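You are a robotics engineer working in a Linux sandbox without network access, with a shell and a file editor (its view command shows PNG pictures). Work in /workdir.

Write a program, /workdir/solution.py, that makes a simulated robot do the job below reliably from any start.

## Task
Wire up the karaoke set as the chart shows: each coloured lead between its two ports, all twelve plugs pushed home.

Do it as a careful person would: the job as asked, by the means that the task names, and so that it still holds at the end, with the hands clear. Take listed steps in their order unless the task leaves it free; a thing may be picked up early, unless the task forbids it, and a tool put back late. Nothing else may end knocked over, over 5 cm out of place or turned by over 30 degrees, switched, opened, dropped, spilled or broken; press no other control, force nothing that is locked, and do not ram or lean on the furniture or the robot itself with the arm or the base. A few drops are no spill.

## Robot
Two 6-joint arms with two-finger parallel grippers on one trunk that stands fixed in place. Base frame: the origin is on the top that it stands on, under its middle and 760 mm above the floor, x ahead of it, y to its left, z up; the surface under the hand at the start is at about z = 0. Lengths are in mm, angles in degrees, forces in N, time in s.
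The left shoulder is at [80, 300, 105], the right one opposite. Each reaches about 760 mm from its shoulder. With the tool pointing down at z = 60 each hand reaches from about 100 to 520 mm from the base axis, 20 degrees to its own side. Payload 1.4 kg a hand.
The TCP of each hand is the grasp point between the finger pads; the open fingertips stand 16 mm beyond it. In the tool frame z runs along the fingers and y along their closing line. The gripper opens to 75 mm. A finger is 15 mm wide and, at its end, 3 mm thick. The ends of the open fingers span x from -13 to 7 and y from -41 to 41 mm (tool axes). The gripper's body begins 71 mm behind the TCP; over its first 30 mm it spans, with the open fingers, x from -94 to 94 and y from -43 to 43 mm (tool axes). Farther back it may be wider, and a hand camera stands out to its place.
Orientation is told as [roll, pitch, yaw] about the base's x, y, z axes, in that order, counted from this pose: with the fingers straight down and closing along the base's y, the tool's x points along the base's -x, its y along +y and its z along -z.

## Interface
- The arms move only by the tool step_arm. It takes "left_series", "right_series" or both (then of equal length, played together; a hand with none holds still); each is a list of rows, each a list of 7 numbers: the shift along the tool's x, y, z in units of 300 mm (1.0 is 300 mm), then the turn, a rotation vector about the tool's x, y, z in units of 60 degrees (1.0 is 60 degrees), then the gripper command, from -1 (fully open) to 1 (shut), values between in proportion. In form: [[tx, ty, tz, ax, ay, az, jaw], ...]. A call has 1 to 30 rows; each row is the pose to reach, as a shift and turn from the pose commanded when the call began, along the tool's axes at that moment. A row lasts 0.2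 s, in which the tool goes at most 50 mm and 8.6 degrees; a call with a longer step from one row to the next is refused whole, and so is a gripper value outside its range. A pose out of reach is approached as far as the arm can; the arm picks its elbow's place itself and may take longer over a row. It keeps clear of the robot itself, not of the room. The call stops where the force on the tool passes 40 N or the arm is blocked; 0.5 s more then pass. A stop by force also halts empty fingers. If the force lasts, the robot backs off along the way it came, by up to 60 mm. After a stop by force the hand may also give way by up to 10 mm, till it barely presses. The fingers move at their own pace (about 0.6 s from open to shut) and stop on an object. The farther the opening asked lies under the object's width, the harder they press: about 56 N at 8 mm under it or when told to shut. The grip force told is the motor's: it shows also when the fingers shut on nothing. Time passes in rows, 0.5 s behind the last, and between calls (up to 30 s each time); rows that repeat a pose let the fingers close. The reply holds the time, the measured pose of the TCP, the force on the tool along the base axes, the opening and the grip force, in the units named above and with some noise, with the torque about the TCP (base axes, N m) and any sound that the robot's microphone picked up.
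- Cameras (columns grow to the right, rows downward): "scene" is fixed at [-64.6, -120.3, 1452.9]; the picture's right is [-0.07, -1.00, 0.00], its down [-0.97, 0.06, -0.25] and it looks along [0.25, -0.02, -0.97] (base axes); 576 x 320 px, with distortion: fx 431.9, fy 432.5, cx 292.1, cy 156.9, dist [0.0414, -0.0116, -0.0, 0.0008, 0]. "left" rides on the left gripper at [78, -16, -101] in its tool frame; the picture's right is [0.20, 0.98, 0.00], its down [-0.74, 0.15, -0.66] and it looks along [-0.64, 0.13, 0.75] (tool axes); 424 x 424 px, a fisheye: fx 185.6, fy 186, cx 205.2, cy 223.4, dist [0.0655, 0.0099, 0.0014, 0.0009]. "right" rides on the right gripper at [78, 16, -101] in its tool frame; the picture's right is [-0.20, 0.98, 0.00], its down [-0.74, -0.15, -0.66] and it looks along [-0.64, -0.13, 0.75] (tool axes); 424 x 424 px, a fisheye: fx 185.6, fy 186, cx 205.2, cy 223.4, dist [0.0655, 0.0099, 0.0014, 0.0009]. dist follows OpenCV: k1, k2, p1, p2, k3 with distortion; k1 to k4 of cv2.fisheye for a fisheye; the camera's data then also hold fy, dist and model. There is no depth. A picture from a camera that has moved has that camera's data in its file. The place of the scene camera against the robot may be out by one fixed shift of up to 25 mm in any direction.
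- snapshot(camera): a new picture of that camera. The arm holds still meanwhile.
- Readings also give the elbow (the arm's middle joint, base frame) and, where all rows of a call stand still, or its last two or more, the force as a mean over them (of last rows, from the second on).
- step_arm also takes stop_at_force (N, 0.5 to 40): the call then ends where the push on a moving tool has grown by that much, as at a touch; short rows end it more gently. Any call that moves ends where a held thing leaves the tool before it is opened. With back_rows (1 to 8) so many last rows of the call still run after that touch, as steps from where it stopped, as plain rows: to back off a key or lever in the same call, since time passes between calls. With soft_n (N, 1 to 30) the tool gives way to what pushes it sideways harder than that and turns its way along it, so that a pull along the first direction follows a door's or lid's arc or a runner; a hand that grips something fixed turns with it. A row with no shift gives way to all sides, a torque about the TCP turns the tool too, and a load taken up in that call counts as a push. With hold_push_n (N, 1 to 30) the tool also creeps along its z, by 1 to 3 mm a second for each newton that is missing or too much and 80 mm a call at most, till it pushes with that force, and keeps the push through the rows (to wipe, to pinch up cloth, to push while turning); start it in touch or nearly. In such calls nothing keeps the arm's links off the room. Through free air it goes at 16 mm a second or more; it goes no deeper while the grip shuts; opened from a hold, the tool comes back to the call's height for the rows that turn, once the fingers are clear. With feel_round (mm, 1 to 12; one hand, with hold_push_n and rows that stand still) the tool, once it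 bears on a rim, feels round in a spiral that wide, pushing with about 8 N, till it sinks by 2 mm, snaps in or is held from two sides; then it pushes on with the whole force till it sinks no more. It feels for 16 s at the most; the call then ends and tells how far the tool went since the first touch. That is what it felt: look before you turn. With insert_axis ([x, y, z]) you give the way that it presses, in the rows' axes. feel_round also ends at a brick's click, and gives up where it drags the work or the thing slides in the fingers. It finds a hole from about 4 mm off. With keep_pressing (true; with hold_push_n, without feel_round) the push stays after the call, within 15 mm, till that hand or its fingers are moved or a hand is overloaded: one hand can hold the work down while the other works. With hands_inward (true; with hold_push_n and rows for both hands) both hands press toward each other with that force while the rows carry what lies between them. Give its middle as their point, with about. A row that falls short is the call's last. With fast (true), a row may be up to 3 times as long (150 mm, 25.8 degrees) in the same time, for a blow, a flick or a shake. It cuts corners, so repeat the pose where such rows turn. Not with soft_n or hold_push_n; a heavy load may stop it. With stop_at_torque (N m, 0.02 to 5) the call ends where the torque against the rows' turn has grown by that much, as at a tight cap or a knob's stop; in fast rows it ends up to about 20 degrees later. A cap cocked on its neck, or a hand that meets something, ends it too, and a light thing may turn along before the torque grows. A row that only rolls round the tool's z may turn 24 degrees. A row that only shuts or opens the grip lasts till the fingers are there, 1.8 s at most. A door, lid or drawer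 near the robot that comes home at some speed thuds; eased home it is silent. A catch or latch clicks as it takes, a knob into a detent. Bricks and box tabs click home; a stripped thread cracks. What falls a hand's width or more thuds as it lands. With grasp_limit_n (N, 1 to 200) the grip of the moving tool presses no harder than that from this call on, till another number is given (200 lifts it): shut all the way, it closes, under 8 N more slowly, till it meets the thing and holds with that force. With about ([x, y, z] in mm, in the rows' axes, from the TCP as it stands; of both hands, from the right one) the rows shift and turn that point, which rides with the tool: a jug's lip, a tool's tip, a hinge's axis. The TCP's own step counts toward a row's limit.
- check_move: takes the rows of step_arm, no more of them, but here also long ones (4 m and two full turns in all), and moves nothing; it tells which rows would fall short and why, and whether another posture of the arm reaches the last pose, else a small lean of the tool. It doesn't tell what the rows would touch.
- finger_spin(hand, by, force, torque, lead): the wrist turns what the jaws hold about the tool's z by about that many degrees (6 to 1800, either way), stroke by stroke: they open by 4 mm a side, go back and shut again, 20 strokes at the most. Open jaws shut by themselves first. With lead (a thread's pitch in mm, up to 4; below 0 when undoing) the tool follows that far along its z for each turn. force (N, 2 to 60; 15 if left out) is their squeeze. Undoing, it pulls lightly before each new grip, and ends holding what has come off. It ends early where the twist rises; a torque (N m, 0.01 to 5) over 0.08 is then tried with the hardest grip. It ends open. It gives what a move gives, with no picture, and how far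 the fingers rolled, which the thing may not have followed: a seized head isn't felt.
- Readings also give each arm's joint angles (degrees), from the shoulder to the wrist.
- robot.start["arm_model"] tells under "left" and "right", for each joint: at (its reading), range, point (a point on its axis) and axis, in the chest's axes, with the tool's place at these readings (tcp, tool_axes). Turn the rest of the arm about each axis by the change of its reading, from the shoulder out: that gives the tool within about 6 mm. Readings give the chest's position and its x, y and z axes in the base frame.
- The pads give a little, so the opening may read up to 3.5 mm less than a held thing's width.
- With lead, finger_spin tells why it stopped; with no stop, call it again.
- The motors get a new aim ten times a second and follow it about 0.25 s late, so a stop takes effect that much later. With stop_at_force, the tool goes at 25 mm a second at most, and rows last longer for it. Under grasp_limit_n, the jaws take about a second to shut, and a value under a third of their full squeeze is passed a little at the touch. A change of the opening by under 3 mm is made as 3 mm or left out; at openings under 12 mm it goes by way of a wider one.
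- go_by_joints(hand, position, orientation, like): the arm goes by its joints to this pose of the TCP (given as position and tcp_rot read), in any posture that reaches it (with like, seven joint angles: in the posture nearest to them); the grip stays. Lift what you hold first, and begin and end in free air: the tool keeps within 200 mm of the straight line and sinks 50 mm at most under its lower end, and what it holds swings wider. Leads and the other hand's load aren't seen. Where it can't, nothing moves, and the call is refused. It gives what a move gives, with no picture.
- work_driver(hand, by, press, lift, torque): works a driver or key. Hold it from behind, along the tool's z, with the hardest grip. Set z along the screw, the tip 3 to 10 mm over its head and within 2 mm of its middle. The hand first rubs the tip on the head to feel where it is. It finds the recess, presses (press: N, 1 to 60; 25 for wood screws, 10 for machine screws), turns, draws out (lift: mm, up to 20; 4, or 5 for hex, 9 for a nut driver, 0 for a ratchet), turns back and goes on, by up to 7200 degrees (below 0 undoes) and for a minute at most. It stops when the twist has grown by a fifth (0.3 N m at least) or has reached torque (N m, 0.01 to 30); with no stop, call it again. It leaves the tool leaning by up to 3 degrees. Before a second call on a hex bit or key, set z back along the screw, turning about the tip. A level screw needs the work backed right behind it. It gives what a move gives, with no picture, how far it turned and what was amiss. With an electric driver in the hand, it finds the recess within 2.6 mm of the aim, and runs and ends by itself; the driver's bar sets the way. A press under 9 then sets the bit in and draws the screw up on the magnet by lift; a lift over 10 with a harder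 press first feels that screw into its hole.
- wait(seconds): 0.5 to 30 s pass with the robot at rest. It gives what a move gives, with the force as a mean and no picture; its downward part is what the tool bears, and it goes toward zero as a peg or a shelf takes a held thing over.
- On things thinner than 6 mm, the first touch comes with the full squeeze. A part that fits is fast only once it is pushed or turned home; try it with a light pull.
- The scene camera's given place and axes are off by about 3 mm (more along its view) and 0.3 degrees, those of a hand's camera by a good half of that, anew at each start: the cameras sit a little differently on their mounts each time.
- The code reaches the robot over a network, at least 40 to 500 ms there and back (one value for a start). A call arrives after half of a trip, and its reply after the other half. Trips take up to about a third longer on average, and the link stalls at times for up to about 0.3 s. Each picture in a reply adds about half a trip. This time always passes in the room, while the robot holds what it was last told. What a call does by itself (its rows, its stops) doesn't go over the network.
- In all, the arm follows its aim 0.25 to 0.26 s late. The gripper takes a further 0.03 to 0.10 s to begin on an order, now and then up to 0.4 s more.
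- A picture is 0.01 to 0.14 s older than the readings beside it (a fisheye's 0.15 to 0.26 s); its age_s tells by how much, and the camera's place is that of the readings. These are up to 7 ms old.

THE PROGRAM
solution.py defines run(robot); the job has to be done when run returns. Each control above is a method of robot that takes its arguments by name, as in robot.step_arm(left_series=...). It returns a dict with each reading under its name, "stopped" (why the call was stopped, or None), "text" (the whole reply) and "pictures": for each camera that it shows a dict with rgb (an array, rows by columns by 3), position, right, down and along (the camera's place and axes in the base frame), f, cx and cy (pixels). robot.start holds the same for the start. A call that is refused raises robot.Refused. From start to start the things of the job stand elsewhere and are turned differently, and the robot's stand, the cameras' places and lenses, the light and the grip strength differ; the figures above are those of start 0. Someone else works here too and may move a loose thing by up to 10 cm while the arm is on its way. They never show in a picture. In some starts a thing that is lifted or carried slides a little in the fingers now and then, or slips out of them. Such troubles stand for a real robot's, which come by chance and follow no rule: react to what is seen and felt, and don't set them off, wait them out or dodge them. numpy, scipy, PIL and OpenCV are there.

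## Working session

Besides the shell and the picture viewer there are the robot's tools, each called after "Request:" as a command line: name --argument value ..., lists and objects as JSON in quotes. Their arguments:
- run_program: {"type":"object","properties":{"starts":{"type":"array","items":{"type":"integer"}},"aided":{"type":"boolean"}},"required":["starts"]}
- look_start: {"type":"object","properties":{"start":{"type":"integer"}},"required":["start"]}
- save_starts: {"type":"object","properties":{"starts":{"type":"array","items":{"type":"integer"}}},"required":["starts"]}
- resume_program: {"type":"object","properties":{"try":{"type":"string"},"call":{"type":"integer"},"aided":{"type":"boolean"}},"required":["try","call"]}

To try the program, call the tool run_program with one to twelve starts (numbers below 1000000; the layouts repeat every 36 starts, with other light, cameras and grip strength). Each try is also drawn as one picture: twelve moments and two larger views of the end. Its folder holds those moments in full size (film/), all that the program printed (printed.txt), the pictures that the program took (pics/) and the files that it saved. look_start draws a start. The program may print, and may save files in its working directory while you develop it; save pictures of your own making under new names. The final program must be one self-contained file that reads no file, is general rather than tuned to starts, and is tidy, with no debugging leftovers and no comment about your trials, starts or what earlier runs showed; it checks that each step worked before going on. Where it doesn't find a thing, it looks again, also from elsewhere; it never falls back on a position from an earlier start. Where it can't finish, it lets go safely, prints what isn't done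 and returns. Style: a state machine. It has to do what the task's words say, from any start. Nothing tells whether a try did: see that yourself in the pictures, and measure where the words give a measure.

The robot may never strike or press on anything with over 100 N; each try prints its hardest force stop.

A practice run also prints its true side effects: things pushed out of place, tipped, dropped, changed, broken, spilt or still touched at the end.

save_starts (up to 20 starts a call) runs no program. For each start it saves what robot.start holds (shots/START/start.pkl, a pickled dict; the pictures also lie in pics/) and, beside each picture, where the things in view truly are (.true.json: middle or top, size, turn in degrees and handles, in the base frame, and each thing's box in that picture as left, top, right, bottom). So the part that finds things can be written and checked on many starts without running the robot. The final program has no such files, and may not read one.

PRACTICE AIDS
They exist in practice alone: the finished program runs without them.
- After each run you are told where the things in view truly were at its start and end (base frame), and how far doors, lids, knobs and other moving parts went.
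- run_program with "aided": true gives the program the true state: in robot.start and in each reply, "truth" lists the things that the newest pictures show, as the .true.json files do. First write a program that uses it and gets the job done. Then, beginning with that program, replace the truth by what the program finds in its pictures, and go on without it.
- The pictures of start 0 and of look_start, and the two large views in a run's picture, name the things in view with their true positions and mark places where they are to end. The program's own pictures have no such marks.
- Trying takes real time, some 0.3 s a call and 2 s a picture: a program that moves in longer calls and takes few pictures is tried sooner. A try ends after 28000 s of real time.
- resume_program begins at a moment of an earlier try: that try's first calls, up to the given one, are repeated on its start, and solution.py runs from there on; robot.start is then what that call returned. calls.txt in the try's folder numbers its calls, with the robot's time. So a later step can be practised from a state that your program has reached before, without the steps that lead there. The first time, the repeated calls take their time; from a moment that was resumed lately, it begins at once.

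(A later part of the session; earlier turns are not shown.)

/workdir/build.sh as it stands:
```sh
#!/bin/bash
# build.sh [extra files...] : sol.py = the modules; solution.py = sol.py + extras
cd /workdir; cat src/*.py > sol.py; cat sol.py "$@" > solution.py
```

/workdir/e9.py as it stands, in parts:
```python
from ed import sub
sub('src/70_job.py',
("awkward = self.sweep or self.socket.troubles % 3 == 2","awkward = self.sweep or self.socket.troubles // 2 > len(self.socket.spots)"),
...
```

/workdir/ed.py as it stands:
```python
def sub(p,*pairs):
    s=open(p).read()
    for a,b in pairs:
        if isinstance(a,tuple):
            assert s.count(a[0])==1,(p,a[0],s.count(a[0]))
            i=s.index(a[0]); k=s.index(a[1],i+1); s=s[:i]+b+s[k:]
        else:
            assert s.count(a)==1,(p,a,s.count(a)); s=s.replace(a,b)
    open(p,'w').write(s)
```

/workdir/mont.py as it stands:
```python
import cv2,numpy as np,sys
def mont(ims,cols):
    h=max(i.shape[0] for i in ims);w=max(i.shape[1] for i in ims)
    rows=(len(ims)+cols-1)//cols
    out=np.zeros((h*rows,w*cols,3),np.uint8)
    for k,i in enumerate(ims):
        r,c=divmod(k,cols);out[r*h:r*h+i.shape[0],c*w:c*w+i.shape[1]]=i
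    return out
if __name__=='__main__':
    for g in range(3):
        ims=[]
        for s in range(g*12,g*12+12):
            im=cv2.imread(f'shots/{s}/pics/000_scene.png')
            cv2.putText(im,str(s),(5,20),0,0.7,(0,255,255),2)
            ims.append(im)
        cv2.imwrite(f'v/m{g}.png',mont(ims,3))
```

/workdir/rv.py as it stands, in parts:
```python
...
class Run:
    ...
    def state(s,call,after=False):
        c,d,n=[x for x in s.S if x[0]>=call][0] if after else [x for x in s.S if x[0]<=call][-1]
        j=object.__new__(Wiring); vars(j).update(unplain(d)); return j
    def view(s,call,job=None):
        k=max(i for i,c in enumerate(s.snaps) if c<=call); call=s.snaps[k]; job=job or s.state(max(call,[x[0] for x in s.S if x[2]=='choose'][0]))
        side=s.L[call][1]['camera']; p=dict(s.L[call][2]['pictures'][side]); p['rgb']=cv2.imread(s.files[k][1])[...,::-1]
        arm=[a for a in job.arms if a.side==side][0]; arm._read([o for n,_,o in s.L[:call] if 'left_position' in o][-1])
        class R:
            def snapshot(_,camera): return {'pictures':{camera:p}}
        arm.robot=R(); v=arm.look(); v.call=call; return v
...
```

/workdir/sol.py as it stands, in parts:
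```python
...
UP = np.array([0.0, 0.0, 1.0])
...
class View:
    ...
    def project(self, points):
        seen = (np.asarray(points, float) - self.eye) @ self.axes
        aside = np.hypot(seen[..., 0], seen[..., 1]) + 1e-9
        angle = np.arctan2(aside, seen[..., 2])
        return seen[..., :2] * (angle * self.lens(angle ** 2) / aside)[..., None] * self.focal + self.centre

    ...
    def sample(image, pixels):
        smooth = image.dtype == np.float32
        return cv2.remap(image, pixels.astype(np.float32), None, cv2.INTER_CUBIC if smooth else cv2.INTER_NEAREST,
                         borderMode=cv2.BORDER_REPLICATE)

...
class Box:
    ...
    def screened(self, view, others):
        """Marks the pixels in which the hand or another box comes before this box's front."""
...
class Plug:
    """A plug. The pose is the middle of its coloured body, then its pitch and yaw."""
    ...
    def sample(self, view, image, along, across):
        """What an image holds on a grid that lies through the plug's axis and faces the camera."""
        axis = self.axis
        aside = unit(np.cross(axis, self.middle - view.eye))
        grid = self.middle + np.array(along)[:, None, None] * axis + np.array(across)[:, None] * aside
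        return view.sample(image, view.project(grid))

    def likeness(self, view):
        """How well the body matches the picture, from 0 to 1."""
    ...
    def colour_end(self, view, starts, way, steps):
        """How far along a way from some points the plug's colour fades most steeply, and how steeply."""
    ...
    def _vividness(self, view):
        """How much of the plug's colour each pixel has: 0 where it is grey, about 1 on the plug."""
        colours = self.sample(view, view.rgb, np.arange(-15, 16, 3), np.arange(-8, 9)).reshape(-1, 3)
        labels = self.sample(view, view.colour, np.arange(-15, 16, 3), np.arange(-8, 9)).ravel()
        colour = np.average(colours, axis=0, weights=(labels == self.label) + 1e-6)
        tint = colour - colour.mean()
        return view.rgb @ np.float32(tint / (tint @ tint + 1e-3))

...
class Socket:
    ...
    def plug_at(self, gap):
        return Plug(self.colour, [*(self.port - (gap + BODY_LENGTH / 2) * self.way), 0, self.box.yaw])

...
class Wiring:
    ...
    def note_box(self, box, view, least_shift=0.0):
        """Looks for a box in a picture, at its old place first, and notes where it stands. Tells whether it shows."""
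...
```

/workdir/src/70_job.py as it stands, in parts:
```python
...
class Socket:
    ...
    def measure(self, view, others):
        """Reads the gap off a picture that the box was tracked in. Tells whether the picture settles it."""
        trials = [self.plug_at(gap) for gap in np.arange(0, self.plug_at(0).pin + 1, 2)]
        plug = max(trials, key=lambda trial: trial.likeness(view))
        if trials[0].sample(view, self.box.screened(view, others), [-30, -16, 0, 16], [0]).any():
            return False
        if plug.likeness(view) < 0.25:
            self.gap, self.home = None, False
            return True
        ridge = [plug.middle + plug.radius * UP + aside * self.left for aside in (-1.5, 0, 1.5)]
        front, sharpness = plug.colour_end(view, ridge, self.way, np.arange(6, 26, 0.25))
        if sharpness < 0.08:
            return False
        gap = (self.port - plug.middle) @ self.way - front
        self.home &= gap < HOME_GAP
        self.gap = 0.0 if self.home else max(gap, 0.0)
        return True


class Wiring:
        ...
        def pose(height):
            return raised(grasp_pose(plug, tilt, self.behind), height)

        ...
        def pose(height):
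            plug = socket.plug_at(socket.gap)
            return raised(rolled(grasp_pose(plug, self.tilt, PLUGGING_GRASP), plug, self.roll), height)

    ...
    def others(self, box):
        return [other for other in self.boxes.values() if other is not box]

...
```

View /workdir/v/a.png

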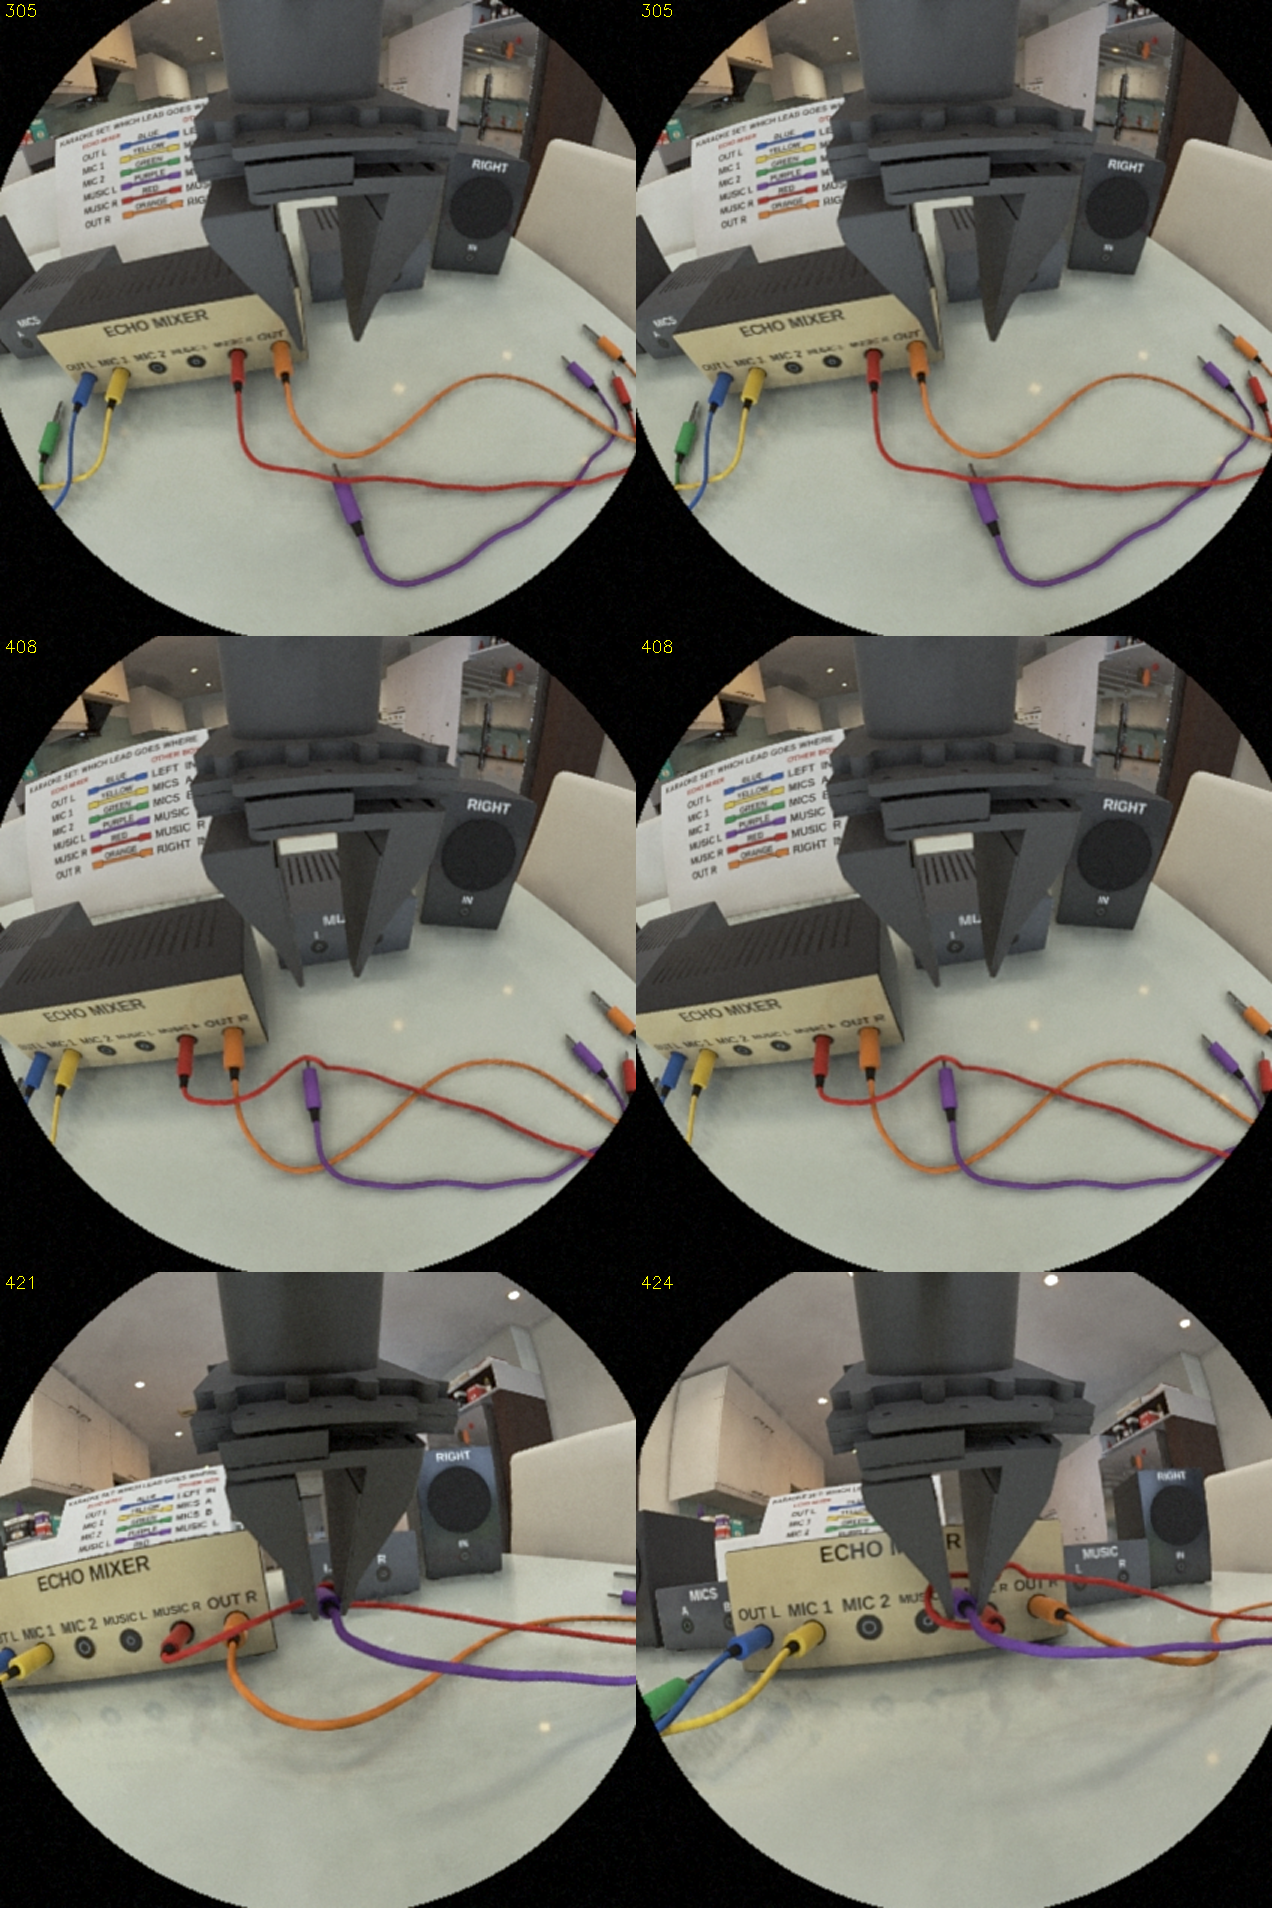

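```bash
cd /workdir; cat rv.py; cat > t61.py <<'E'
from rv import *
import sys
np.set_printoptions(linewidth=250,precision=2,suppress=True)
R=Run('054_start41')
for c,c0 in ((229,225),(902,898),(928,924),(954,950),(979,975),(1005,1001),(1009,1001),(1034,1030)):
    j=R.state(c0); v=R.view(c,j); s=[s for s in j.sockets if s.box.name=='MIXER' and s.label=='MUSIC R'][0]
    j.note_box(s.box,v)
    tr=[s.plug_at(g) for g in np.arange(0,15,2)]
    print(c,np.array([t.likeness(v) for t in tr]))
    p=tr[0]; st=np.arange(-4,24,1.0)
    px=v.project(np.array([p.middle+p.radius*UP+a*s.left for a in (-1.5,0,1.5)])[:,None]+st[:,None]*s.way)
    print('   ',v.sample(p._vividness(v),px).mean(axis=0))
    print('   ',(v.sample(v.colour,px)==p.label).sum(axis=0))
E
python t61.py
```

```text
import pickle,json,glob,os,numpy as np,cv2
from sol import *
from mont import mont
np.set_printoptions(precision=1,suppress=True,linewidth=200)
def unplain(o,memo=None):
    memo={} if memo is None else memo
    if isinstance(o,dict) and '__cls' in o:
        if id(o) not in memo:
            memo[id(o)]=x=object.__new__(globals()[o['__cls']]); vars(x).update({k:unplain(v,memo) for k,v in o.items() if k!='__cls'})
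            if isinstance(x,Box): x.panel=PANELS[x.name]
        return memo[id(o)]
    if isinstance(o,dict): return {k:unplain(v,memo) for k,v in o.items()}
    if isinstance(o,list): return [unplain(v,memo) for v in o]
    return o
class Run:
    def __init__(s,name):
        s.d=glob.glob(f'runs/{name}*')[0]; s.L=pickle.load(open(s.d+'/log.pkl','rb')); s.S=pickle.load(open(s.d+'/states.pkl','rb'))
        s.snaps=[i for i,x in enumerate(s.L) if x[0]=='snapshot']
        s.files=sorted((int(os.path.basename(f).split('_')[0]),f) for f in glob.glob(s.d+'/pics/*.png') if not os.path.basename(f).startswith('000'))
        assert len(s.files)==len(s.snaps),(len(s.files),len(s.snaps))
    def state(s,call,after=False):
        c,d,n=[x for x in s.S if x[0]>=call][0] if after else [x for x in s.S if x[0]<=call][-1]
        j=object.__new__(Wiring); vars(j).update(unplain(d)); return j
    def view(s,call,job=None):
        k=max(i for i,c in enumerate(s.snaps) if c<=call); call=s.snaps[k]; job=job or s.state(max(call,[x[0] for x in s.S if x[2]=='choose'][0]))
        side=s.L[call][1]['camera']; p=dict(s.L[call][2]['pictures'][side]); p['rgb']=cv2.imread(s.files[k][1])[...,::-1]
        arm=[a for a in job.arms if a.side==side][0]; arm._read([o for n,_,o in s.L[:call] if 'left_position' in o][-1])
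        class R:
            def snapshot(_,camera): return {'pictures':{camera:p}}
        arm.robot=R(); v=arm.look(); v.call=call; return v
def canvas(v,S=3): return cv2.resize(np.uint8(255*np.clip(v.rgb[...,::-1]/230,0,1)**.8),None,fx=S,fy=S,interpolation=cv2.INTER_CUBIC)
def poly(im,uv,S,col=(0,0,255),closed=False): cv2.polylines(im,[np.int32(((np.asarray(uv)+.5)*S-.5)*16)],closed,col,1,cv2.LINE_AA,4)
def dots(im,uv,S,col=(0,0,255)):
    for p in np.asarray(uv): cv2.circle(im,tuple(np.int32(((p+.5)*S-.5)*16)),20,col,-1,cv2.LINE_AA,4)
def crop(im,v,pt,S,h):
    c=np.int32(v.project(pt)*S); im=cv2.copyMakeBorder(im,h,h,h,h,0); c=np.clip(c,0,im.shape[0]-2*h-1); o=im[c[1]:c[1]+2*h,c[0]:c[0]+2*h][::-1,::-1].copy()
    cv2.putText(o,str(v.call),(4,16),0,.55,(0,255,255),1); return o
class Fake:
    class Refused(Exception): pass
    n=0
    def check_move(s,**k): s.n+=1; return {'text':'ok'}
229 [0.75 0.75 0.65 0.6  0.6  0.6  0.55 0.5 ]
    [1.2  1.19 1.17 1.16 1.14 1.13 1.12 1.11 1.09 1.07 1.07 1.06 1.05 1.03 1.01 1.   0.97 0.93 0.84 0.73 0.61 0.51 0.43 0.38 0.34 0.33 0.34 0.35]
    [3 3 3 3 3 3 3 3 3 3 3 3 3 3 3 3 3 3 3 3 3 2 1 0 0 0 0 0]
902 [0.57 0.57 0.52 0.57 0.45 0.41 0.59 0.54]
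    [1.2  1.21 1.23 1.24 1.27 1.29 1.31 1.28 1.24 1.16 1.1  1.02 0.95 0.89 0.84 0.81 0.78 0.73 0.66 0.57 0.47 0.39 0.33 0.29 0.27 0.27 0.28 0.28]
    [3 3 3 3 3 3 3 3 3 3 3 3 3 3 3 3 3 3 3 3 3 1 0 0 0 0 0 0]
928 [0.46 0.41 0.41 0.46 0.57 0.48 0.68 0.68]
    [1.38 1.3  1.24 1.17 1.12 1.07 1.04 1.01 1.   0.99 0.98 0.96 0.96 0.96 0.96 0.95 0.91 0.84 0.76 0.65 0.54 0.43 0.37 0.33 0.31 0.31 0.31 0.33]
    [3 3 3 3 3 3 3 3 3 3 3 3 3 3 3 3 3 3 3 3 3 2 0 0 0 0 0 0]
954 [0.57 0.46 0.46 0.46 0.43 0.4  0.64 0.64]
    [1.1  1.1  1.09 1.09 1.08 1.08 1.06 1.05 1.04 1.03 1.02 1.02 1.02 1.01 0.99 0.95 0.9  0.84 0.74 0.63 0.52 0.43 0.36 0.32 0.31 0.31 0.32 0.33]
    [3 3 3 3 3 3 3 3 3 3 3 3 3 3 3 3 3 3 3 3 3 2 1 0 0 0 0 0]
979 [0.75 0.46 0.57 0.46 0.36 0.4  0.49 0.48]
    [1.16 1.16 1.16 1.16 1.15 1.13 1.11 1.1  1.09 1.08 1.06 1.03 1.02 1.01 1.   0.98 0.95 0.87 0.77 0.65 0.54 0.43 0.37 0.33 0.32 0.33 0.34 0.35]
    [3 3 3 3 3 3 3 3 3 3 3 3 3 3 3 3 3 3 3 3 3 2 0 0 0 0 0 0]
1005 [0.5  0.62 0.62 0.57 0.57 0.53 0.58 0.64]
    [1.19 1.19 1.19 1.18 1.17 1.15 1.15 1.13 1.12 1.1  1.09 1.07 1.05 1.04 1.03 1.01 0.97 0.92 0.81 0.7  0.57 0.46 0.37 0.32 0.3  0.3  0.32 0.33]
    [3 3 3 3 3 3 3 3 3 3 3 3 3 3 3 3 3 3 3 3 3 1 0 0 0 0 0 0]
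1009 [0.5  0.5  0.46 0.46 0.53 0.7  0.57 0.59]
    [1.1  1.1  1.1  1.1  1.1  1.09 1.09 1.08 1.07 1.06 1.05 1.05 1.05 1.04 1.02 1.01 0.98 0.91 0.83 0.73 0.64 0.53 0.44 0.37 0.33 0.31 0.33 0.35]
    [3 3 3 3 3 3 3 3 3 3 3 3 3 3 3 3 3 3 3 3 3 2 0 0 0 0 0 0]
1034 [0.62 0.5  0.5  0.57 0.53 0.49 0.68 0.64]
    [1.16 1.17 1.17 1.17 1.15 1.14 1.13 1.12 1.12 1.1  1.08 1.05 1.03 1.03 1.02 1.   0.96 0.9  0.8  0.69 0.56 0.47 0.39 0.34 0.32 0.32 0.33 0.34]
    [3 3 3 3 3 3 3 3 3 3 3 3 3 3 3 3 3 3 3 3 3 0 0 0 0 0 0 0]
```

```bash
cd /workdir; ls runs | tail -40; cat src/50_arm.py | sed -n 1,260p
```

```text
047_start11
047_start12
047_start13
047_start14
047_start19
047_start2
047_start4
047_start5
047_start6
047_start8
047_start9
048_start15
048_start21
048_start23
048_start24
048_start27
048_start28
048_start31
048_start32
048_start33
048_start34
048_start35
049_start45
049_start47
049_start59
049_start91
050_start91
051_start91
052_start127
052_start40
052_start44
052_start50
053_start163
053_start80
054_start41
054_start51
054_start60
054_start63
054_start64
054_start70
# ---------------------------------------------------------------- the arms

DRIVEN_JOINTS = [0, 1, 3, 4, 5, 6]
JOINT_STIFFNESS = np.array([80.0, 80, 80, 10, 10, 10])  # N m per radian
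DEAD_BAND = np.array([0.15, 0.33, -0.32, 0.55, 0.27, 0.2])  # degrees that friction lets each joint trail
WIGGLE = [4 * DEAD_BAND * (-1) ** row * (1 - row / 12) for row in range(12)] + [0 * DEAD_BAND] * 3
USUAL_ERRORS = np.array([0, 0.5, -1.1, 1.6, 0, 0, -1, 0, 0, 0])  # see Chain.corrected
ERROR_SPREAD = np.array([0.3, 0.4, 0.6, 3, 2, 3, 0.3, 2, 2, 2])
FREE_RADIUS = 275.0  # from here outward a hand is clear of its own shoulder
FULL_OPENING = 75.0
MOST_ROWS = 30


class Trouble(Exception):
    """A step did not work out."""


class Chain:
    """An arm's kinematics in the base frame."""

    def __init__(self, model, chest_position, chest_axes):
        def pick(name):
            return np.array(model[name], float)[DRIVEN_JOINTS]

        chest_axes = np.array(chest_axes, float)
        self.rest, self.limits = pick("at"), pick("range")
        self.pivots, self.hinges = pick("point") @ chest_axes + chest_position, unit(pick("axis") @ chest_axes)
        self.position = np.array(model["tcp"]) @ chest_axes + chest_position
        self.axes = Rotation.from_matrix((np.array(model["tool_axes"]) @ chest_axes).T).as_matrix()

    def corrected(self, errors):
        """The chain as it truly is, given how far each joint, the hand's pitch and its place at rest are off."""
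        chain = copy.copy(self)
        chain.rest, chain.axes = self.rest - errors[:6], self.axes @ turn([0, errors[6], 0])
        shift = self.position + errors[7:] - chain.forward(self.rest)[0]
        chain.pivots, chain.position = self.pivots + shift, self.position + shift
        return chain

    def forward(self, joints):
        """The tool's position and axes, and the Jacobian in metres and radians."""
        rotation, shift, hinges, pivots = np.eye(3), np.zeros(3), [], []
        for hinge, pivot, angle in zip(self.hinges, self.pivots, np.radians(joints - self.rest)):
            hinges.append(rotation @ hinge)
            pivots.append(rotation @ pivot + shift)
            rotation = rotation @ cv2.Rodrigues(hinge * angle)[0]
            shift = pivots[-1] - rotation @ pivot
        position = rotation @ self.position + shift
        return position, rotation @ self.axes, np.hstack([np.cross(hinges, position - pivots) / 1000, hinges]).T

    def solve(self, position, axes, joints):
        """The joint angles for a pose that lie nearest to the given ones, or None."""
        for _ in range(30):
            reached, turned, jacobian = self.forward(joints)
            miss = np.concatenate([(position - reached) / 1000, np.radians(turn_of(axes @ turned.T))])
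            if np.linalg.norm(miss) < 1e-5:
                return joints
            step = np.degrees(np.linalg.lstsq(jacobian, miss, rcond=1e-4)[0])
            joints = joints + step * min(1.0, 25 / np.abs(step).max())
        return None

    def give(self, joints, force, point):
        """How far the aim has to lie beyond the joints for the tool to exert a force at a point."""
        position, _, jacobian = self.forward(joints)
        return np.degrees(jacobian.T @ np.concatenate([force, np.cross(point - position, force) / 1000]) / JOINT_STIFFNESS)


class Arm:
    """One arm. Its joints are soft, so it keeps apart where it is and where it has been told to be (its aim)."""

    def __init__(self, robot, side):
        self.robot, self.side, self.jaw, self.snaps = robot, side, -1.0, 0
        self.outward = 1 if side == "left" else -1
        self.grip_middle = 0.0  # how far aside its camera shows a plug that lies midway between the fingers
        self.as_read = Chain(robot.start["arm_model"][side], robot.start["chest position"], robot.start["chest axes"])
        self.chain = self.as_read.corrected(USUAL_ERRORS)
        self._read(robot.start)
        self._start_afresh()

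    @property
    def position(self):
        return self.chain.forward(self.joints)[0]

    @property
    def axes(self):
        return self.chain.forward(self.joints)[1]

    def _start_afresh(self):
        """Notes that the aim is where the arm is, and that the sag under the aim is yet to be measured."""
        self.aim, self.sag, self.sag_aim = self.joints, np.zeros(6), np.zeros(6)

    def _read(self, reply):
        side = self.side
        position = np.array(reply[side + "_position"], float)
        axes = Rotation.from_euler("xyz", reply[side + "_tcp_rot"], degrees=True).as_matrix() @ TOOL_DOWN
        self.joints = self.as_read.solve(position, axes, np.array(reply[side + "_joint angles"])[DRIVEN_JOINTS])
        self.opening = reply[side + "_width"]
        self.snaps += "snap" in str(reply.get("heard"))

    def _series(self, aims):
        position, axes, _ = self.as_read.forward(self.aim)
        return {self.side + "_series": [
            [*map(float, (there - position) @ axes / 300), *map(float, turn_of(axes.T @ turned) / 60), self.jaw]
            for there, turned, _ in map(self.as_read.forward, aims)]}

    def follow(self, aims):
        """Plays joint aims, one a row."""
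        for first in range(0, len(aims), MOST_ROWS):
            part = aims[first:first + MOST_ROWS]
            reply = self.robot.step_arm(**self._series(part))
            self._read(reply)
            self.aim = part[-1]
            if reply["stopped"] or "out of reach" in reply["text"]:
                self._start_afresh()
                raise Trouble(f"the {self.side} arm was stopped: {reply['stopped'] or 'out of reach'}")

    def _line(self, start, end, pace):
        """Joint aims along a straight line of the tool, pace mm apart."""
        (here, axes, _), (there, turned, _) = self.chain.forward(start), self.chain.forward(end)
        swing = turn_of(turned @ axes.T)
        count = max(1, math.ceil(np.linalg.norm(there - here) / pace), math.ceil(np.linalg.norm(swing) / 7.8))
        aims = [start]
        for share in np.arange(1, count + 1) / count:
            aims.append(self._solve(here + share * (there - here), turn(share * swing) @ axes, aims[-1]))
        return aims[1:]

    def _solve(self, position, axes, near):
        joints = self.chain.solve(position, axes, near)
        if joints is None or np.any(joints < self.chain.limits[:, 0] + 1) or np.any(joints > self.chain.limits[:, 1] - 1):
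            raise Trouble(f"the {self.side} arm cannot reach {np.round(position)}")
        return joints

    def _aims(self, poses):
        joints, aims = self.joints, []
        for position, axes in poses:
            joints = self._solve(position, axes, joints)
            aims.append(joints + self.sag)
        return aims

    def _path(self, poses, pace):
        aims = [self.aim]
        for aim in self._aims(poses):
            if np.abs(aim - aims[-1]).max() > 1e-3:
                aims += self._line(aims[-1], aim, pace) + [aim]
        return aims

    def can_follow(self, *poses):
        try:
            self._path(poses, 30)
            return "fall short" not in self.robot.check_move(**self._series(self._aims(poses)))["text"]
        except (Trouble, self.robot.Refused):
            return False

    def can_take(self, poses, spare):
        """Tells whether poses are in reach with some room to spare, coming by way of the free space round the shoulder."""
        lead_in = []
        for position, axes in ((self.position, self.axes), poses[0]):
            outward = (position - self.chain.pivots[0]) * [1, 1, 0]
            lead_in.append((position + max(FREE_RADIUS - np.linalg.norm(outward), 0) * unit(outward), axes))
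        return self.can_follow(*lead_in, *[(position - [spare, 0, 0], axes) for position, axes in poses])

    def move(self, *poses, pace=30, exact=False):
        """Goes through poses in free air. To end exactly, a dying wiggle frees the joints from their friction."""
        aims = self._path(poses, pace)
        self.follow(aims[1:] + [aims[-1] + wiggle for wiggle in (WIGGLE if exact else WIGGLE[-1:])])
        if exact:
            news = min(1.0, 0.5 + np.linalg.norm(self.aim - self.sag_aim) / 20)
            self.sag, self.sag_aim = self.sag + news * (self.aim - self.joints - self.sag), self.aim

    def press(self, poses, force, point, wiggle=False):
        """Makes for nearby poses, one after the other, and exerts a force at a point once it is there."""
        aims = [self.aim]
        for aim in self._aims(poses):
            aims += self._line(aims[-1], aim + self.chain.give(aim - self.sag, force, point), 8 if wiggle else 30)
        self.follow(aims[1:] + [aims[-1] + offset for offset in (WIGGLE if wiggle else WIGGLE[-2:])])

    def grip(self, opening):
        self.jaw = float(np.clip(1 - 2 * opening / FULL_OPENING, -1, 1))
        self.follow([self.aim])

    def look(self):
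        picture = self.robot.snapshot(camera=self.side)["pictures"][self.side]
        view = View(picture, *self.as_read.forward(self.joints)[:2], self.opening)
        view.shift(self.position, self.axes)
        view.arm, view.joints = self, self.joints
        return view


def agreed(sightings):
    """The (view, box) pairs that put a box where it is best attested. A lone glimpse from afar does not count."""
    def like(box):
        return [(view, other) for view, other in sightings
                if other.name == box.name and np.linalg.norm(other.pose[:2] - box.pose[:2]) < 90]

    def support(group):
        return sum(0.5 + box.share for _, box in group)

    groups = [max((like(box) for _, box in sightings if box.name == name), key=support, default=[]) for name in PANELS]
    return [sighting for group in groups if support(group) >= 1 for sighting in group]


def calibrate(arms, sightings):
    """Corrects the arms' chains from (view, box) pairs: a box stands level and in one place, however it is seen.

    Returns the boxes by name."""
    firsts = {box.name: box.pose[[0, 1, 5]] for _, box in sightings}
    weights = [np.linalg.inv(np.linalg.cholesky(2 * box.covariance + np.diag([0.8] * 3 + [0.3, 0.5, 0.3]) ** 2))
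               for _, box in sightings]
    usual, spread = np.tile(USUAL_ERRORS, len(arms)), np.tile(ERROR_SPREAD, len(arms))

    def places(x):
        return dict(zip(firsts, x[len(usual):].reshape(-1, 3)))

    def misfit(x):
        for arm, errors in zip(arms, np.split(x[:len(usual)], len(arms))):
            arm.chain = arm.as_read.corrected(errors)
        misses = []
        for (view, box), weight in zip(sightings, weights):
            position, axes, _ = view.arm.chain.forward(view.joints)
            back, (*place, yaw) = view.tool_axes @ axes.T, places(x)[box.name]
            origin = view.tool_position + back @ ([*place, PORT_HEIGHT] - position)
            angles = Rotation.from_matrix(back @ turn([0, 0, yaw])).as_euler("xyz", degrees=True)
            misses.append(weight @ (box.pose - [*origin, *angles]))
        return np.concatenate(misses)

    fit, _, _ = robust_fit(misfit, lambda x: (x[:len(usual)] - usual) / spread, np.concatenate([usual, *firsts.values()]))
    return {name: Box(name, place, place[2]) for name, place in places(fit).items()}
```

```bash
cd /workdir; cat dev.py; cat x2.py; cat src/60_room.py; grep -h "measure" runs/04[4-9]*/trace.txt runs/05*/trace.txt | awk '{print $0}' | grep -c .; grep "measure" runs/04[4-9]*/trace.txt runs/05*/trace.txt | grep False | grep -v start41 | cut -c1-170 | head -50
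```

```text
# ---- dev harness
import pickle, time, functools, traceback
np.set_printoptions(precision=1,suppress=True,linewidth=200)
LOG=[]; CALLS=[0]; TR=open('trace.txt','w')
def tr(*a): print('%4d'%CALLS[0],*a,file=TR,flush=True)
class Rec:
    def __init__(s,robot): s.r=robot; s.start=dict(robot.start); s.Refused=robot.Refused; s.keep('start',{},robot.start)
    def keep(s,n,k,o): LOG.append((n,k,{a:({c:{x:y for x,y in p.items() if x!='rgb'} for c,p in b.items()} if a=='pictures' else b) for a,b in o.items()}))
    def __getattr__(s,n):
        def f(**k):
            try: o=getattr(s.r,n)(**k)
            except s.Refused as e: tr('REFUSED',n,e); raise
            CALLS[0]+=1; s.keep(n,k,o)
            if o.get('stopped') or o.get('heard') or 'out of reach' in o['text']: tr('   !',o.get('stopped'),o.get('heard'),[l[:160] for l in o['text'].split('\n') if 'reach' in l])
            return o
        return f
def wrap(cls,name,before=None,after=None):
    f=getattr(cls,name)
    @functools.wraps(f)
    def g(s,*a,**k):
        if before: before(s,*a,**k)
        try: o=f(s,*a,**k)
        except Trouble as e:
            if before: tr('   TROUBLE',e)
            raise
        if after: after(s,o,*a,**k)
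        return o
    setattr(cls,name,g)
def snap_state(s):
    d={k:v for k,v in vars(s).items() if k not in('robot','survey','views','sightings')}; rs=[a.robot for a in s.arms]
    for a in s.arms: a.robot=None
    STATES.append((CALLS[0],pickle.loads(pickle.dumps(plain(d)))))
    for a,r in zip(s.arms,rs): a.robot=r
def plain(o,memo=None):
    memo={} if memo is None else memo
    if isinstance(o,(Arm,Chain,Box,Plug,Socket,Block)):
        if id(o) not in memo:
            memo[id(o)]=d={'__cls':type(o).__name__}; d.update({k:plain(v,memo) for k,v in vars(o).items() if k!='panel'})
        return memo[id(o)]
    if isinstance(o,dict): return {k:plain(v,memo) for k,v in o.items()}
    if isinstance(o,(list,tuple)): return [plain(v,memo) for v in o]
    return o
def unplain(o,memo=None):
    memo={} if memo is None else memo
    if isinstance(o,dict) and '__cls' in o:
        if id(o) not in memo:
            memo[id(o)]=x=object.__new__(globals()[o['__cls']]); vars(x).update({k:unplain(v,memo) for k,v in o.items() if k!='__cls'})
            if isinstance(x,Box): x.panel=PANELS[x.name]
        return memo[id(o)]
    if isinstance(o,dict): return {k:unplain(v,memo) for k,v in o.items()}
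    if isinstance(o,list): return [unplain(v,memo) for v in o]
    return o
STATES=[]
def boxes(s): return ' '.join('%s(%.0f,%.0f,%.1f)'%(n,*b.pose[[0,1,5]]) for n,b in sorted(s.boxes.items(),key=lambda k:-k[1].pose[1]))
def loose(s): return ' '.join('%s(%.0f,%.0f,%.0f)'%(p.colour[:2],*p.pose[[0,1,4]]) for p in sorted(s.loose,key=lambda p:-p.pose[1]))
def entering(name):
    def f(s):
        snap_state(s); STATES[-1]+=(name,)
        if name!='choose': tr(name.upper(),s.socket,s.arm and s.arm.side,*(('tilt',s.tilt,s.roll,s.swing,s.behind,s.plug.pose,'spot',s.spot and s.spot.pose[:2]) if name=='pick' else ()))
    return f
for name in 'survey peer take_stock choose search make_room locate verify pick lay_down carry enter regrip push back_off recover finish'.split():
    wrap(Wiring,name,entering(name),(lambda s,o:tr(boxes(s),'\n    ',loose(s))) if name in('take_stock','finish','make_room','search') else None)
def force(s): return np.array([o for n,_,o in LOG if 'left_position' in o][-1][s.arm.side+'_wrist_force'])
def on_sight(s,_):
    w=s.socket.way; e=s.socket.port-s.tip(); tr('     gap %.1f side %.1f up %.1f'%(e@w,e@np.cross(UP,w),e[2]),getattr(s,'_F',''),'box',s.socket.box.pose[[0,1,2,5]],'' if s._tb else 'NOBOX','held',s.held.pose[1:],'' if OKS['h'] else 'NOHELD','f',force(s).round()); s._F=''
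OKS={}
wrap(Wiring,'sight',None,on_sight)
wrap(Wiring,'track_box',None,lambda s,o,*a,**k:(setattr(s,'_tb',o),s.held and STATES and STATES[-1][2] in('push','back_off','recover') and tr('       seen %.1f miss %.1f'%(s.depth(),np.linalg.norm(s.miss())),s.socket.box.pose[[0,1,5]],o)))
wrap(HeldPlug,'track',None,lambda s,o,*a:OKS.update(h=o))
def on_press(a,o,poses,f,p,wiggle=False):
    s=JOB[0]
    if s.held: w=s.socket.way; e=s.socket.port-s.tip(); tr('     %s%.1f > %.1f side %.1f up %.1f'%('P' if wiggle else 'T',np.linalg.norm(f),e@w,e@np.cross(UP,w),e[2]),'f',force(s).round())
    else: tr('     press %.1f'%np.linalg.norm(f),a.position,a.position-poses[0][0],'box',s.socket.box.pose[[0,1,5]],'f',force(s).round())
wrap(Arm,'press',None,on_press); JOB=[None]
wrap(Wiring,'take_hold',None,lambda s,o,p:tr('     hold',s.held.pose,s.arm.opening,'f',force(s).round()))
wrap(Plug,'colour_end',None,lambda s,o,v,st,way,steps:OKS.update(e=(s.middle+o[0]*way,o[1])))
wrap(Socket,'measure',lambda s,v,_:OKS.update(e=(s.port-99*s.way,0)),lambda s,o,v,_:tr('     measure',s.label,o,s.gap and round(s.gap,1),'seen %.1f sharp %.2f'%((s.port-OKS['e'][0])@s.way,OKS['e'][1]),s.home,s.box.pose[[0,1,5]]))
wrap(Wiring,'note_box',lambda s,b,*a,**k:setattr(s,'_bp',b.pose),lambda s,o,b,v,least_shift=0:(not o or np.linalg.norm(b.pose-s._bp)>5) and tr('     note',b.name,o,s._bp[[0,1,2,5]],b.pose))
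def run(robot):
    r=Rec(robot); t=time.time()
    try:
        if RESUME:
            job=object.__new__(Wiring); call,d,name=[x for x in pickle.load(open(RESUME[0],'rb')) if x[0]==RESUME[1] and x[2]!='take_stock'][0]
            vars(job).update(unplain(d)); job.robot=r; CALLS[0]=call
            for a in job.arms: a.robot=r; a._read(robot.start) if a.side+'_position' in robot.start else None
            job.survey=getattr(job,name)
        else: job=Wiring(r)
        JOB[0]=job; job.run()
    except Exception: tr(traceback.format_exc()); raise
    finally:
        tr('real time %.0f'%(time.time()-t)); pickle.dump(LOG,open('log.pkl','wb')); pickle.dump(STATES,open('states.pkl','wb'))
RESUME=None
RESUME=('/workdir/runs/049_start91/states.pkl',39)
import pickle as _p
_pick=Wiring.pick
def _stop(s): return None
Wiring.pick=_stop
# ---------------------------------------------------------------- keeping clear

TRAVEL_HEIGHTS = (65, 100, 135, 175, 215)
TRAVEL_MARGIN = 12.0
CORD_MARGIN, PLUG_SPACING = 24.0, 38.0  # how far from a cord, and from the next plug, a plug is easy to take
LANE = 300.0  # an x at which a hand can pass between the robot's trunk and the boxes


def cuboid(low, high):
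    """Points on the faces of a cuboid."""
    grid = np.array(list(product(*[np.linspace(a, b, math.ceil((b - a) / 14) + 1) for a, b in zip(low, high)])))
    return grid[np.any((grid == low) | (grid == high), axis=1)]


FINGER = np.unique(np.vstack([between(part, 3) for part in FINGER_PARTS]), axis=0)
HAND_BODY = np.vstack([cuboid((-94, -43, -100), (2, 43, -56)), cuboid((-74, -35, -135), (-14, 35, -100)),
                       cuboid((-138, -35, -270), (-10, 35, -130))])
CAMERA_BODY = cuboid((-17, -17, -17), (17, 17, 17)) @ turn([0, -40, 0]).T + [78, 0, -101]


def hand_shape(arm, opening, held=None):
    """Points on a hand and on the plug that it holds, in the tool's frame."""
    finger = FINGER + [0, opening / 2, 0]
    parts = [finger, finger * [1, -1, 1], HAND_BODY, CAMERA_BODY - [0, 16 * arm.outward, 0]]
    if held:
        parts.append(np.linspace(held.middle, held.tip, 6) @ HAND_FRAME)
    return np.vstack(parts)


class Block:
    """An upright cuboid that the hands keep clear of."""

    def __init__(self, middle, yaw, size):
        self.middle, self.axes, self.half = middle, turn([0, 0, yaw]), np.array(size) / 2

    @classmethod
    def of_box(cls, box):
        panel = box.panel
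        middle = box.pose[:3] * [1, 1, 0] + heading(box.yaw) * panel.depth / 2
        return cls(middle, box.yaw, [panel.depth, 2 * panel.half_width, 2 * (PORT_HEIGHT + panel.top)])

    @classmethod
    def of_plug(cls, plug):
        middle = plug.middle - plug.axis * BOOT_LENGTH / 2
        return cls(middle, plug.yaw, [BODY_LENGTH + BOOT_LENGTH, 2 * plug.radius, 2 * plug.radius])

    def distance(self, points):
        outside = np.abs((points - self.middle) @ self.axes) - self.half
        return np.min(np.linalg.norm(np.maximum(outside, 0), axis=1) + np.minimum(outside.max(axis=1), 0))


TABLE = Block(np.zeros(3), 0, [3000, 3000, 10])  # with the cords that lie on it


def clearance(shape, poses, blocks):
    """How near a shape comes to any block in any of the poses."""
    return min([block.distance(position + shape @ axes.T) for position, axes in poses for block in blocks
                if np.linalg.norm(block.middle - position) < np.linalg.norm(block.half) + 200], default=100.0)


def routes(start, goal):
    """Ways between two poses, the shortest first: up, across and down, by way of the lane or not."""
    def turning_point(pose, height, by_lane):
        position, axes = pose
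        ahead = unit(np.cross(axes[:, 1], UP))
        back = (position[0] - LANE) * ahead[0] if by_lane else 0
        return position - back * ahead + max(height - position[2], 0) * UP, axes

    def length(route):
        return np.linalg.norm(np.diff([position for position, _ in route], axis=0), axis=1).sum()

    ways = [[start, turning_point(start, height, first), turning_point(goal, height, second), goal]
            for height, first, second in product(TRAVEL_HEIGHTS, (False, True), (False, True))]
    return [way for _, way in sorted({round(length(way), 3): way for way in ways}.items())]


def route_margin(shape, route, blocks):
    """By how much a route keeps clearer of the blocks than it has to. Near its ends it may come as close as they are."""
    ends = [(pose[0], clearance(shape, [pose], blocks)) for pose in (route[0], route[-1])]
    margin = math.inf
    for (here, axes), (there, turned) in zip(route, route[1:]):
        swing = turn_of(turned @ axes.T)
        for share in np.linspace(0, 1, 2 + int(np.linalg.norm(there - here) / 15 + np.linalg.norm(swing) / 6)):
            position = here + share * (there - here)
            needed = min([TRAVEL_MARGIN] + [room - 2 + 0.03 * np.linalg.norm(position - end) for end, room in ends])
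            margin = min(margin, clearance(shape, [(position, turn(share * swing) @ axes)], blocks) - needed)
            if margin < -TRAVEL_MARGIN:
                return margin
    return margin


def grasp_pose(plug, tilt, behind):
    """The tool's pose with the fingertips level with the plug's underside, so far behind the middle of its body."""
    axes = tool_axes(tilt, plug.yaw)
    pad = axes @ [-2, 0, 11] * [1, 1, 0]
    lowest = np.min(FINGER[FINGER[:, 1] == 0] @ axes[2])
    return plug.middle - behind * heading(plug.yaw) - pad - (plug.radius + lowest) * UP, axes


def raised(pose, height):
    """A pose shifted upward, or the way that is upward to the hand if that is rolled."""
    position, axes = pose
    return position + height * unit(UP - axes[2, 1] * axes[:, 1]), axes


def rolled(pose, plug, roll):
    """A pose turned about a plug's axis."""
    swing = turn(roll * plug.axis)
    return plug.middle + swing @ (pose[0] - plug.middle), swing @ pose[1]


def cord_line(plug, length):
    """Where a plug and the first stretch of its cord lie, seen from above."""
    return [plug.middle[:2], (plug.middle - length * heading(plug.yaw))[:2]]


def intrusion(other, plug, target, margin=CORD_MARGIN):
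    """How far the cord would come within a margin round another plug if plug were taken to target; 0 if not at all."""
    def distance(corners):
        hull = cv2.convexHull(np.float32(corners))
        return min(-cv2.pointPolygonTest(hull, tuple(map(float, point)), True) for point in cord_line(other, 25))

    present = cord_line(plug, 120)
    return max(min(margin, distance(present) - 4) - distance(present + cord_line(target, 90)), 0)


def clutter(view, plug, along, across):
    """The share of the table round a plug that other leads cover or that a picture does not show."""
    grid = np.array(list(product(np.arange(*along, 2.0), np.arange(-across, across + 1, 2.0), [2.0])))
    pixels = view.project(plug.middle * [1, 1, 0] + grid @ turn([0, 0, plug.yaw]).T)[None]
    colours = view.sample(view.colour, pixels)
    return np.mean((view.sample(view.hidden, pixels) > 0) + (colours > 0) * np.where(colours == plug.label, 0.3, 1))


650
runs/045_start102/trace.txt: 971      measure MIC 1 False 0.0 seen 0.0 sharp 0.08 True [ 356.9 -150.7    0.3]
runs/046_start61/trace.txt: 331      measure MIC 1 False 0.0 seen -0.6 sharp 0.08 True [361.1 148.8   0.1]
runs/052_start127/trace.txt: 509      measure L False 0.0 seen 17.6 sharp 0.04 True [577.3   8.9  12.6]
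runs/052_start127/trace.txt: 513      measure L True None seen 99.0 sharp 0.00 False [576.2   9.9  13.3]
runs/052_start40/trace.txt: 416      measure MIC 2 False 0.0 seen 16.8 sharp 0.06 True [ 361.4 -149.9   -0.1]
runs/052_start40/trace.txt: 724      measure MIC 2 False 0.0 seen 23.5 sharp 0.06 True [ 361.  -148.4    0.3]
runs/052_start40/trace.txt: 728      measure MIC 2 False 0.0 seen 26.9 sharp 0.07 True [ 360.9 -148.3    0. ]
runs/052_start40/trace.txt: 732      measure MIC 2 False 0.0 seen 23.1 sharp 0.05 True [ 361.2 -150.1   -0.1]
```

```bash
cd /workdir; cat > e10.py <<'E'
from ed import sub
sub('src/70_job.py',('''        plug = max(trials, key=lambda trial: trial.likeness(view))
        if trials[0].sample(view, self.box.screened(view, others), [-30, -16, 0, 16], [0]).any():
            return False
        if plug.likeness(view) < 0.25:
            self.gap, self.home = None, False
            return True
        ridge = [plug.middle + plug.radius * UP + aside * self.left for aside in (-1.5, 0, 1.5)]
        front, sharpness = plug.colour_end(view, ridge, self.way, np.arange(6, 26, 0.25))
''','''        if trials[0].sample(view, self.box.screened(view, others), [-30, -16, 0, 16], [0]).any():
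            return False
        likeness = np.array([trial.likeness(view) for trial in trials])
        if likeness.max() < 0.25:
            self.gap, self.home = None, False
            return True
        plug = trials[np.argmax(likeness > 0.6 * likeness.max())]  # the foremost good match, as the cord can pass for the body
        ridge = [plug.middle + plug.radius * UP + aside * self.left for aside in (-1.5, 0, 1.5)]
        front, sharpness = plug.colour_end(view, ridge, self.way, np.arange(2, 26, 0.25))
'''))
E
cp -r src old/src_v12; python e10.py; ./build.sh dev.py
cat > t62.py <<'E'
from rv import *
import sys,re,copy
last={}
oc=Plug.colour_end
def ce(s,v,st,way,steps):
    o=oc(s,v,st,way,steps); last['e']=(s.middle+o[0]*way,o[1]); return o
Plug.colour_end=ce
def seen(s,v,j):
    last['e']=(s.port-99*s.way,0); s=copy.copy(s); ok=s.measure(v,j.others(s.box)); return ok,(s.port-last['e'][0])@s.way,last['e'][1]
for name in sys.argv[1:]:
    R=Run(name); cur=None; n=0; errs=[]
    for line in open(R.d+'/trace.txt'):
        m=re.match(r'\s*(\d+)\s+measure (.*?) (True|False) (\S+) seen (\S+) sharp (\S+)',line)
        if not m: continue
        c=int(m[1]); 
        if cur!=c:
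            j=R.state(c-1); v=R.view(c,j); cur=c; j.note_box(j.socket.box,v)
        s=[s for s in j.sockets if s.box is j.socket.box and s.label==m[2]][0]
        ok,g,sh=seen(s,v,j); n+=1
        if abs(g-float(m[5]))>1 or str(ok)!=m[3] or not ok or g>2.5: print(name,c,m[2],'old',m[3],m[5],m[6],'new',ok,'%.1f %.2f'%(g,sh),flush=True)
        if ok:
            for d in ((6,12) if s.plug_at(0).pin<20 else (6,14,26)):
                p=s.box.pose.copy(); s.box.pose=p+[*(d*s.way),0,0,0]; ok2,g2,sh2=seen(s,v,j); s.box.pose=p
                errs.append(g2-g-d if ok2 else 50)
    errs=np.array(errs); print(name,n,'measures; shifted:',len(errs),'off by >1.5:',np.sum(np.abs(errs)>1.5),errs[np.abs(errs)>1.5],flush=True)
E
(python t62.py 054_start41 054_start51 054_start60 052_start40 052_start50 049_start45 > o1.txt 2>&1 &  python t62.py 054_start63 054_start64 054_start70 052_start127 049_start47 049_start59 > o2.txt 2>&1; wait); cat o1.txt o2.txt
```

```text
054_start41 902 MUSIC R old True 9.5 0.09 new True 0.5 0.10
054_start41 928 MUSIC R old True 3.0 0.08 new True 0.9 0.13
054_start41 954 MUSIC R old True 2.5 0.10 new True 1.0 0.13
054_start41 1005 MUSIC R old False 11.3 0.02 new True 0.3 0.14
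054_start41 1009 MUSIC R old True 1.8 0.10 new True -0.4 0.12
054_start41 1034 MUSIC R old True 2.4 0.10 new True 0.4 0.13
054_start41 60 measures; shifted: 151 off by >1.5: 42 [50.  -1.7 50.  50.  50.  50.  -1.9 50.  50.  50.  50.  50.  50.  -2.4 50.  50.  -1.8 50.  -1.6 50.  -1.9 50.  50.  50.  -1.9 50.  -1.7 50.  50.  50.  -1.8 50.  -1.8 50.  50.  50.  50.  50.  -1.7
 50.  -1.8 50. ]
054_start51 30 measures; shifted: 78 off by >1.5: 22 [50.  50.  50.  50.  -1.6 50.  50.  50.  50.  50.  50.  50.  50.  50.  50.  50.  -1.6 -3.4 50.  50.  50.  50. ]
054_start60 30 measures; shifted: 79 off by >1.5: 28 [-2.1 50.  50.  50.  -1.7 50.  50.  50.  50.  -3.6 50.  50.  50.  -2.2 50.  50.  50.  -2.6 50.  50.  -1.7 50.  50.  50.  -2.  50.  -2.1 50. ]
052_start40 416 MIC 2 old False 16.8 0.06 new True 0.3 0.12
052_start40 724 MIC 2 old False 23.5 0.06 new True 0.4 0.12
052_start40 728 MIC 2 old False 26.9 0.07 new True -0.1 0.12
052_start40 732 MIC 2 old False 23.1 0.05 new True 0.7 0.12
052_start40 32 measures; shifted: 85 off by >1.5: 28 [-1.6 50.  50.  50.  50.  50.  50.  50.  50.  50.  50.  50.  -1.8 -3.1 50.  50.  50.  50.  -3.8 50.  50.  50.  50.  50.  50.  50.  50.  50. ]
052_start50 30 measures; shifted: 78 off by >1.5: 27 [50.  50.  50.  50.  50.  50.  50.  -1.9 50.  50.  50.  50.  50.  50.  50.  50.  50.  50.  50.  50.  -2.1 50.  -1.9 -3.4 50.  50.  50. ]
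049_start45 30 measures; shifted: 78 off by >1.5: 18 [50.  50.  50.  50.  50.  -1.6 50.  50.  50.  -2.5 50.  50.  50.  50.  50.  50.  -1.8 50. ]
054_start63 30 measures; shifted: 78 off by >1.5: 23 [50.  50.  50.  50.  50.  50.  -2.1 50.  50.  50.  -3.1 50.  50.  50.  50.  50.  -1.9 50.  -2.3 50.  -1.8 50.  50. ]
054_start64 30 measures; shifted: 79 off by >1.5: 26 [-1.7 50.  50.  50.  50.  50.  50.  50.  -2.4 50.  50.  50.  -1.6 50.  50.  50.  50.  50.  50.  50.  50.  50.  -1.6 50.  -1.8 50. ]
054_start70 30 measures; shifted: 80 off by >1.5: 27 [-1.7 50.  50.  50.  50.  50.  -1.6 50.  50.  50.  -1.5 50.  50.  50.  50.  50.  50.  50.  50.  50.  -1.5 50.  50.  50.  -1.9 50.  50. ]
052_start127 509 L old False 17.6 0.04 new False 99.0 0.00
052_start127 513 L old True 99.0 0.00 new False 99.0 0.00
052_start127 29 measures; shifted: 73 off by >1.5: 26 [-1.9 50.  50.  50.  50.  50.  50.  -1.9 50.  50.  50.  50.  50.  50.  50.  50.  50.  -1.8 50.  50.  50.  -1.9 50.  50.  50.  50. ]
049_start47 30 measures; shifted: 79 off by >1.5: 24 [50.  50.  50.  50.  50.  50.  -1.7 50.  50.  -1.7 50.  50.  -1.7 50.  50.  50.  50.  50.  50.  -1.7 50.  -2.  50.  50. ]
049_start59 30 measures; shifted: 78 off by >1.5: 24 [50.  50.  50.  50.  50.  50.  50.  50.  -1.6 50.  50.  -1.6 50.  50.  50.  50.  50.  -1.6 50.  50.  50.  50.  50.  50. ]
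```

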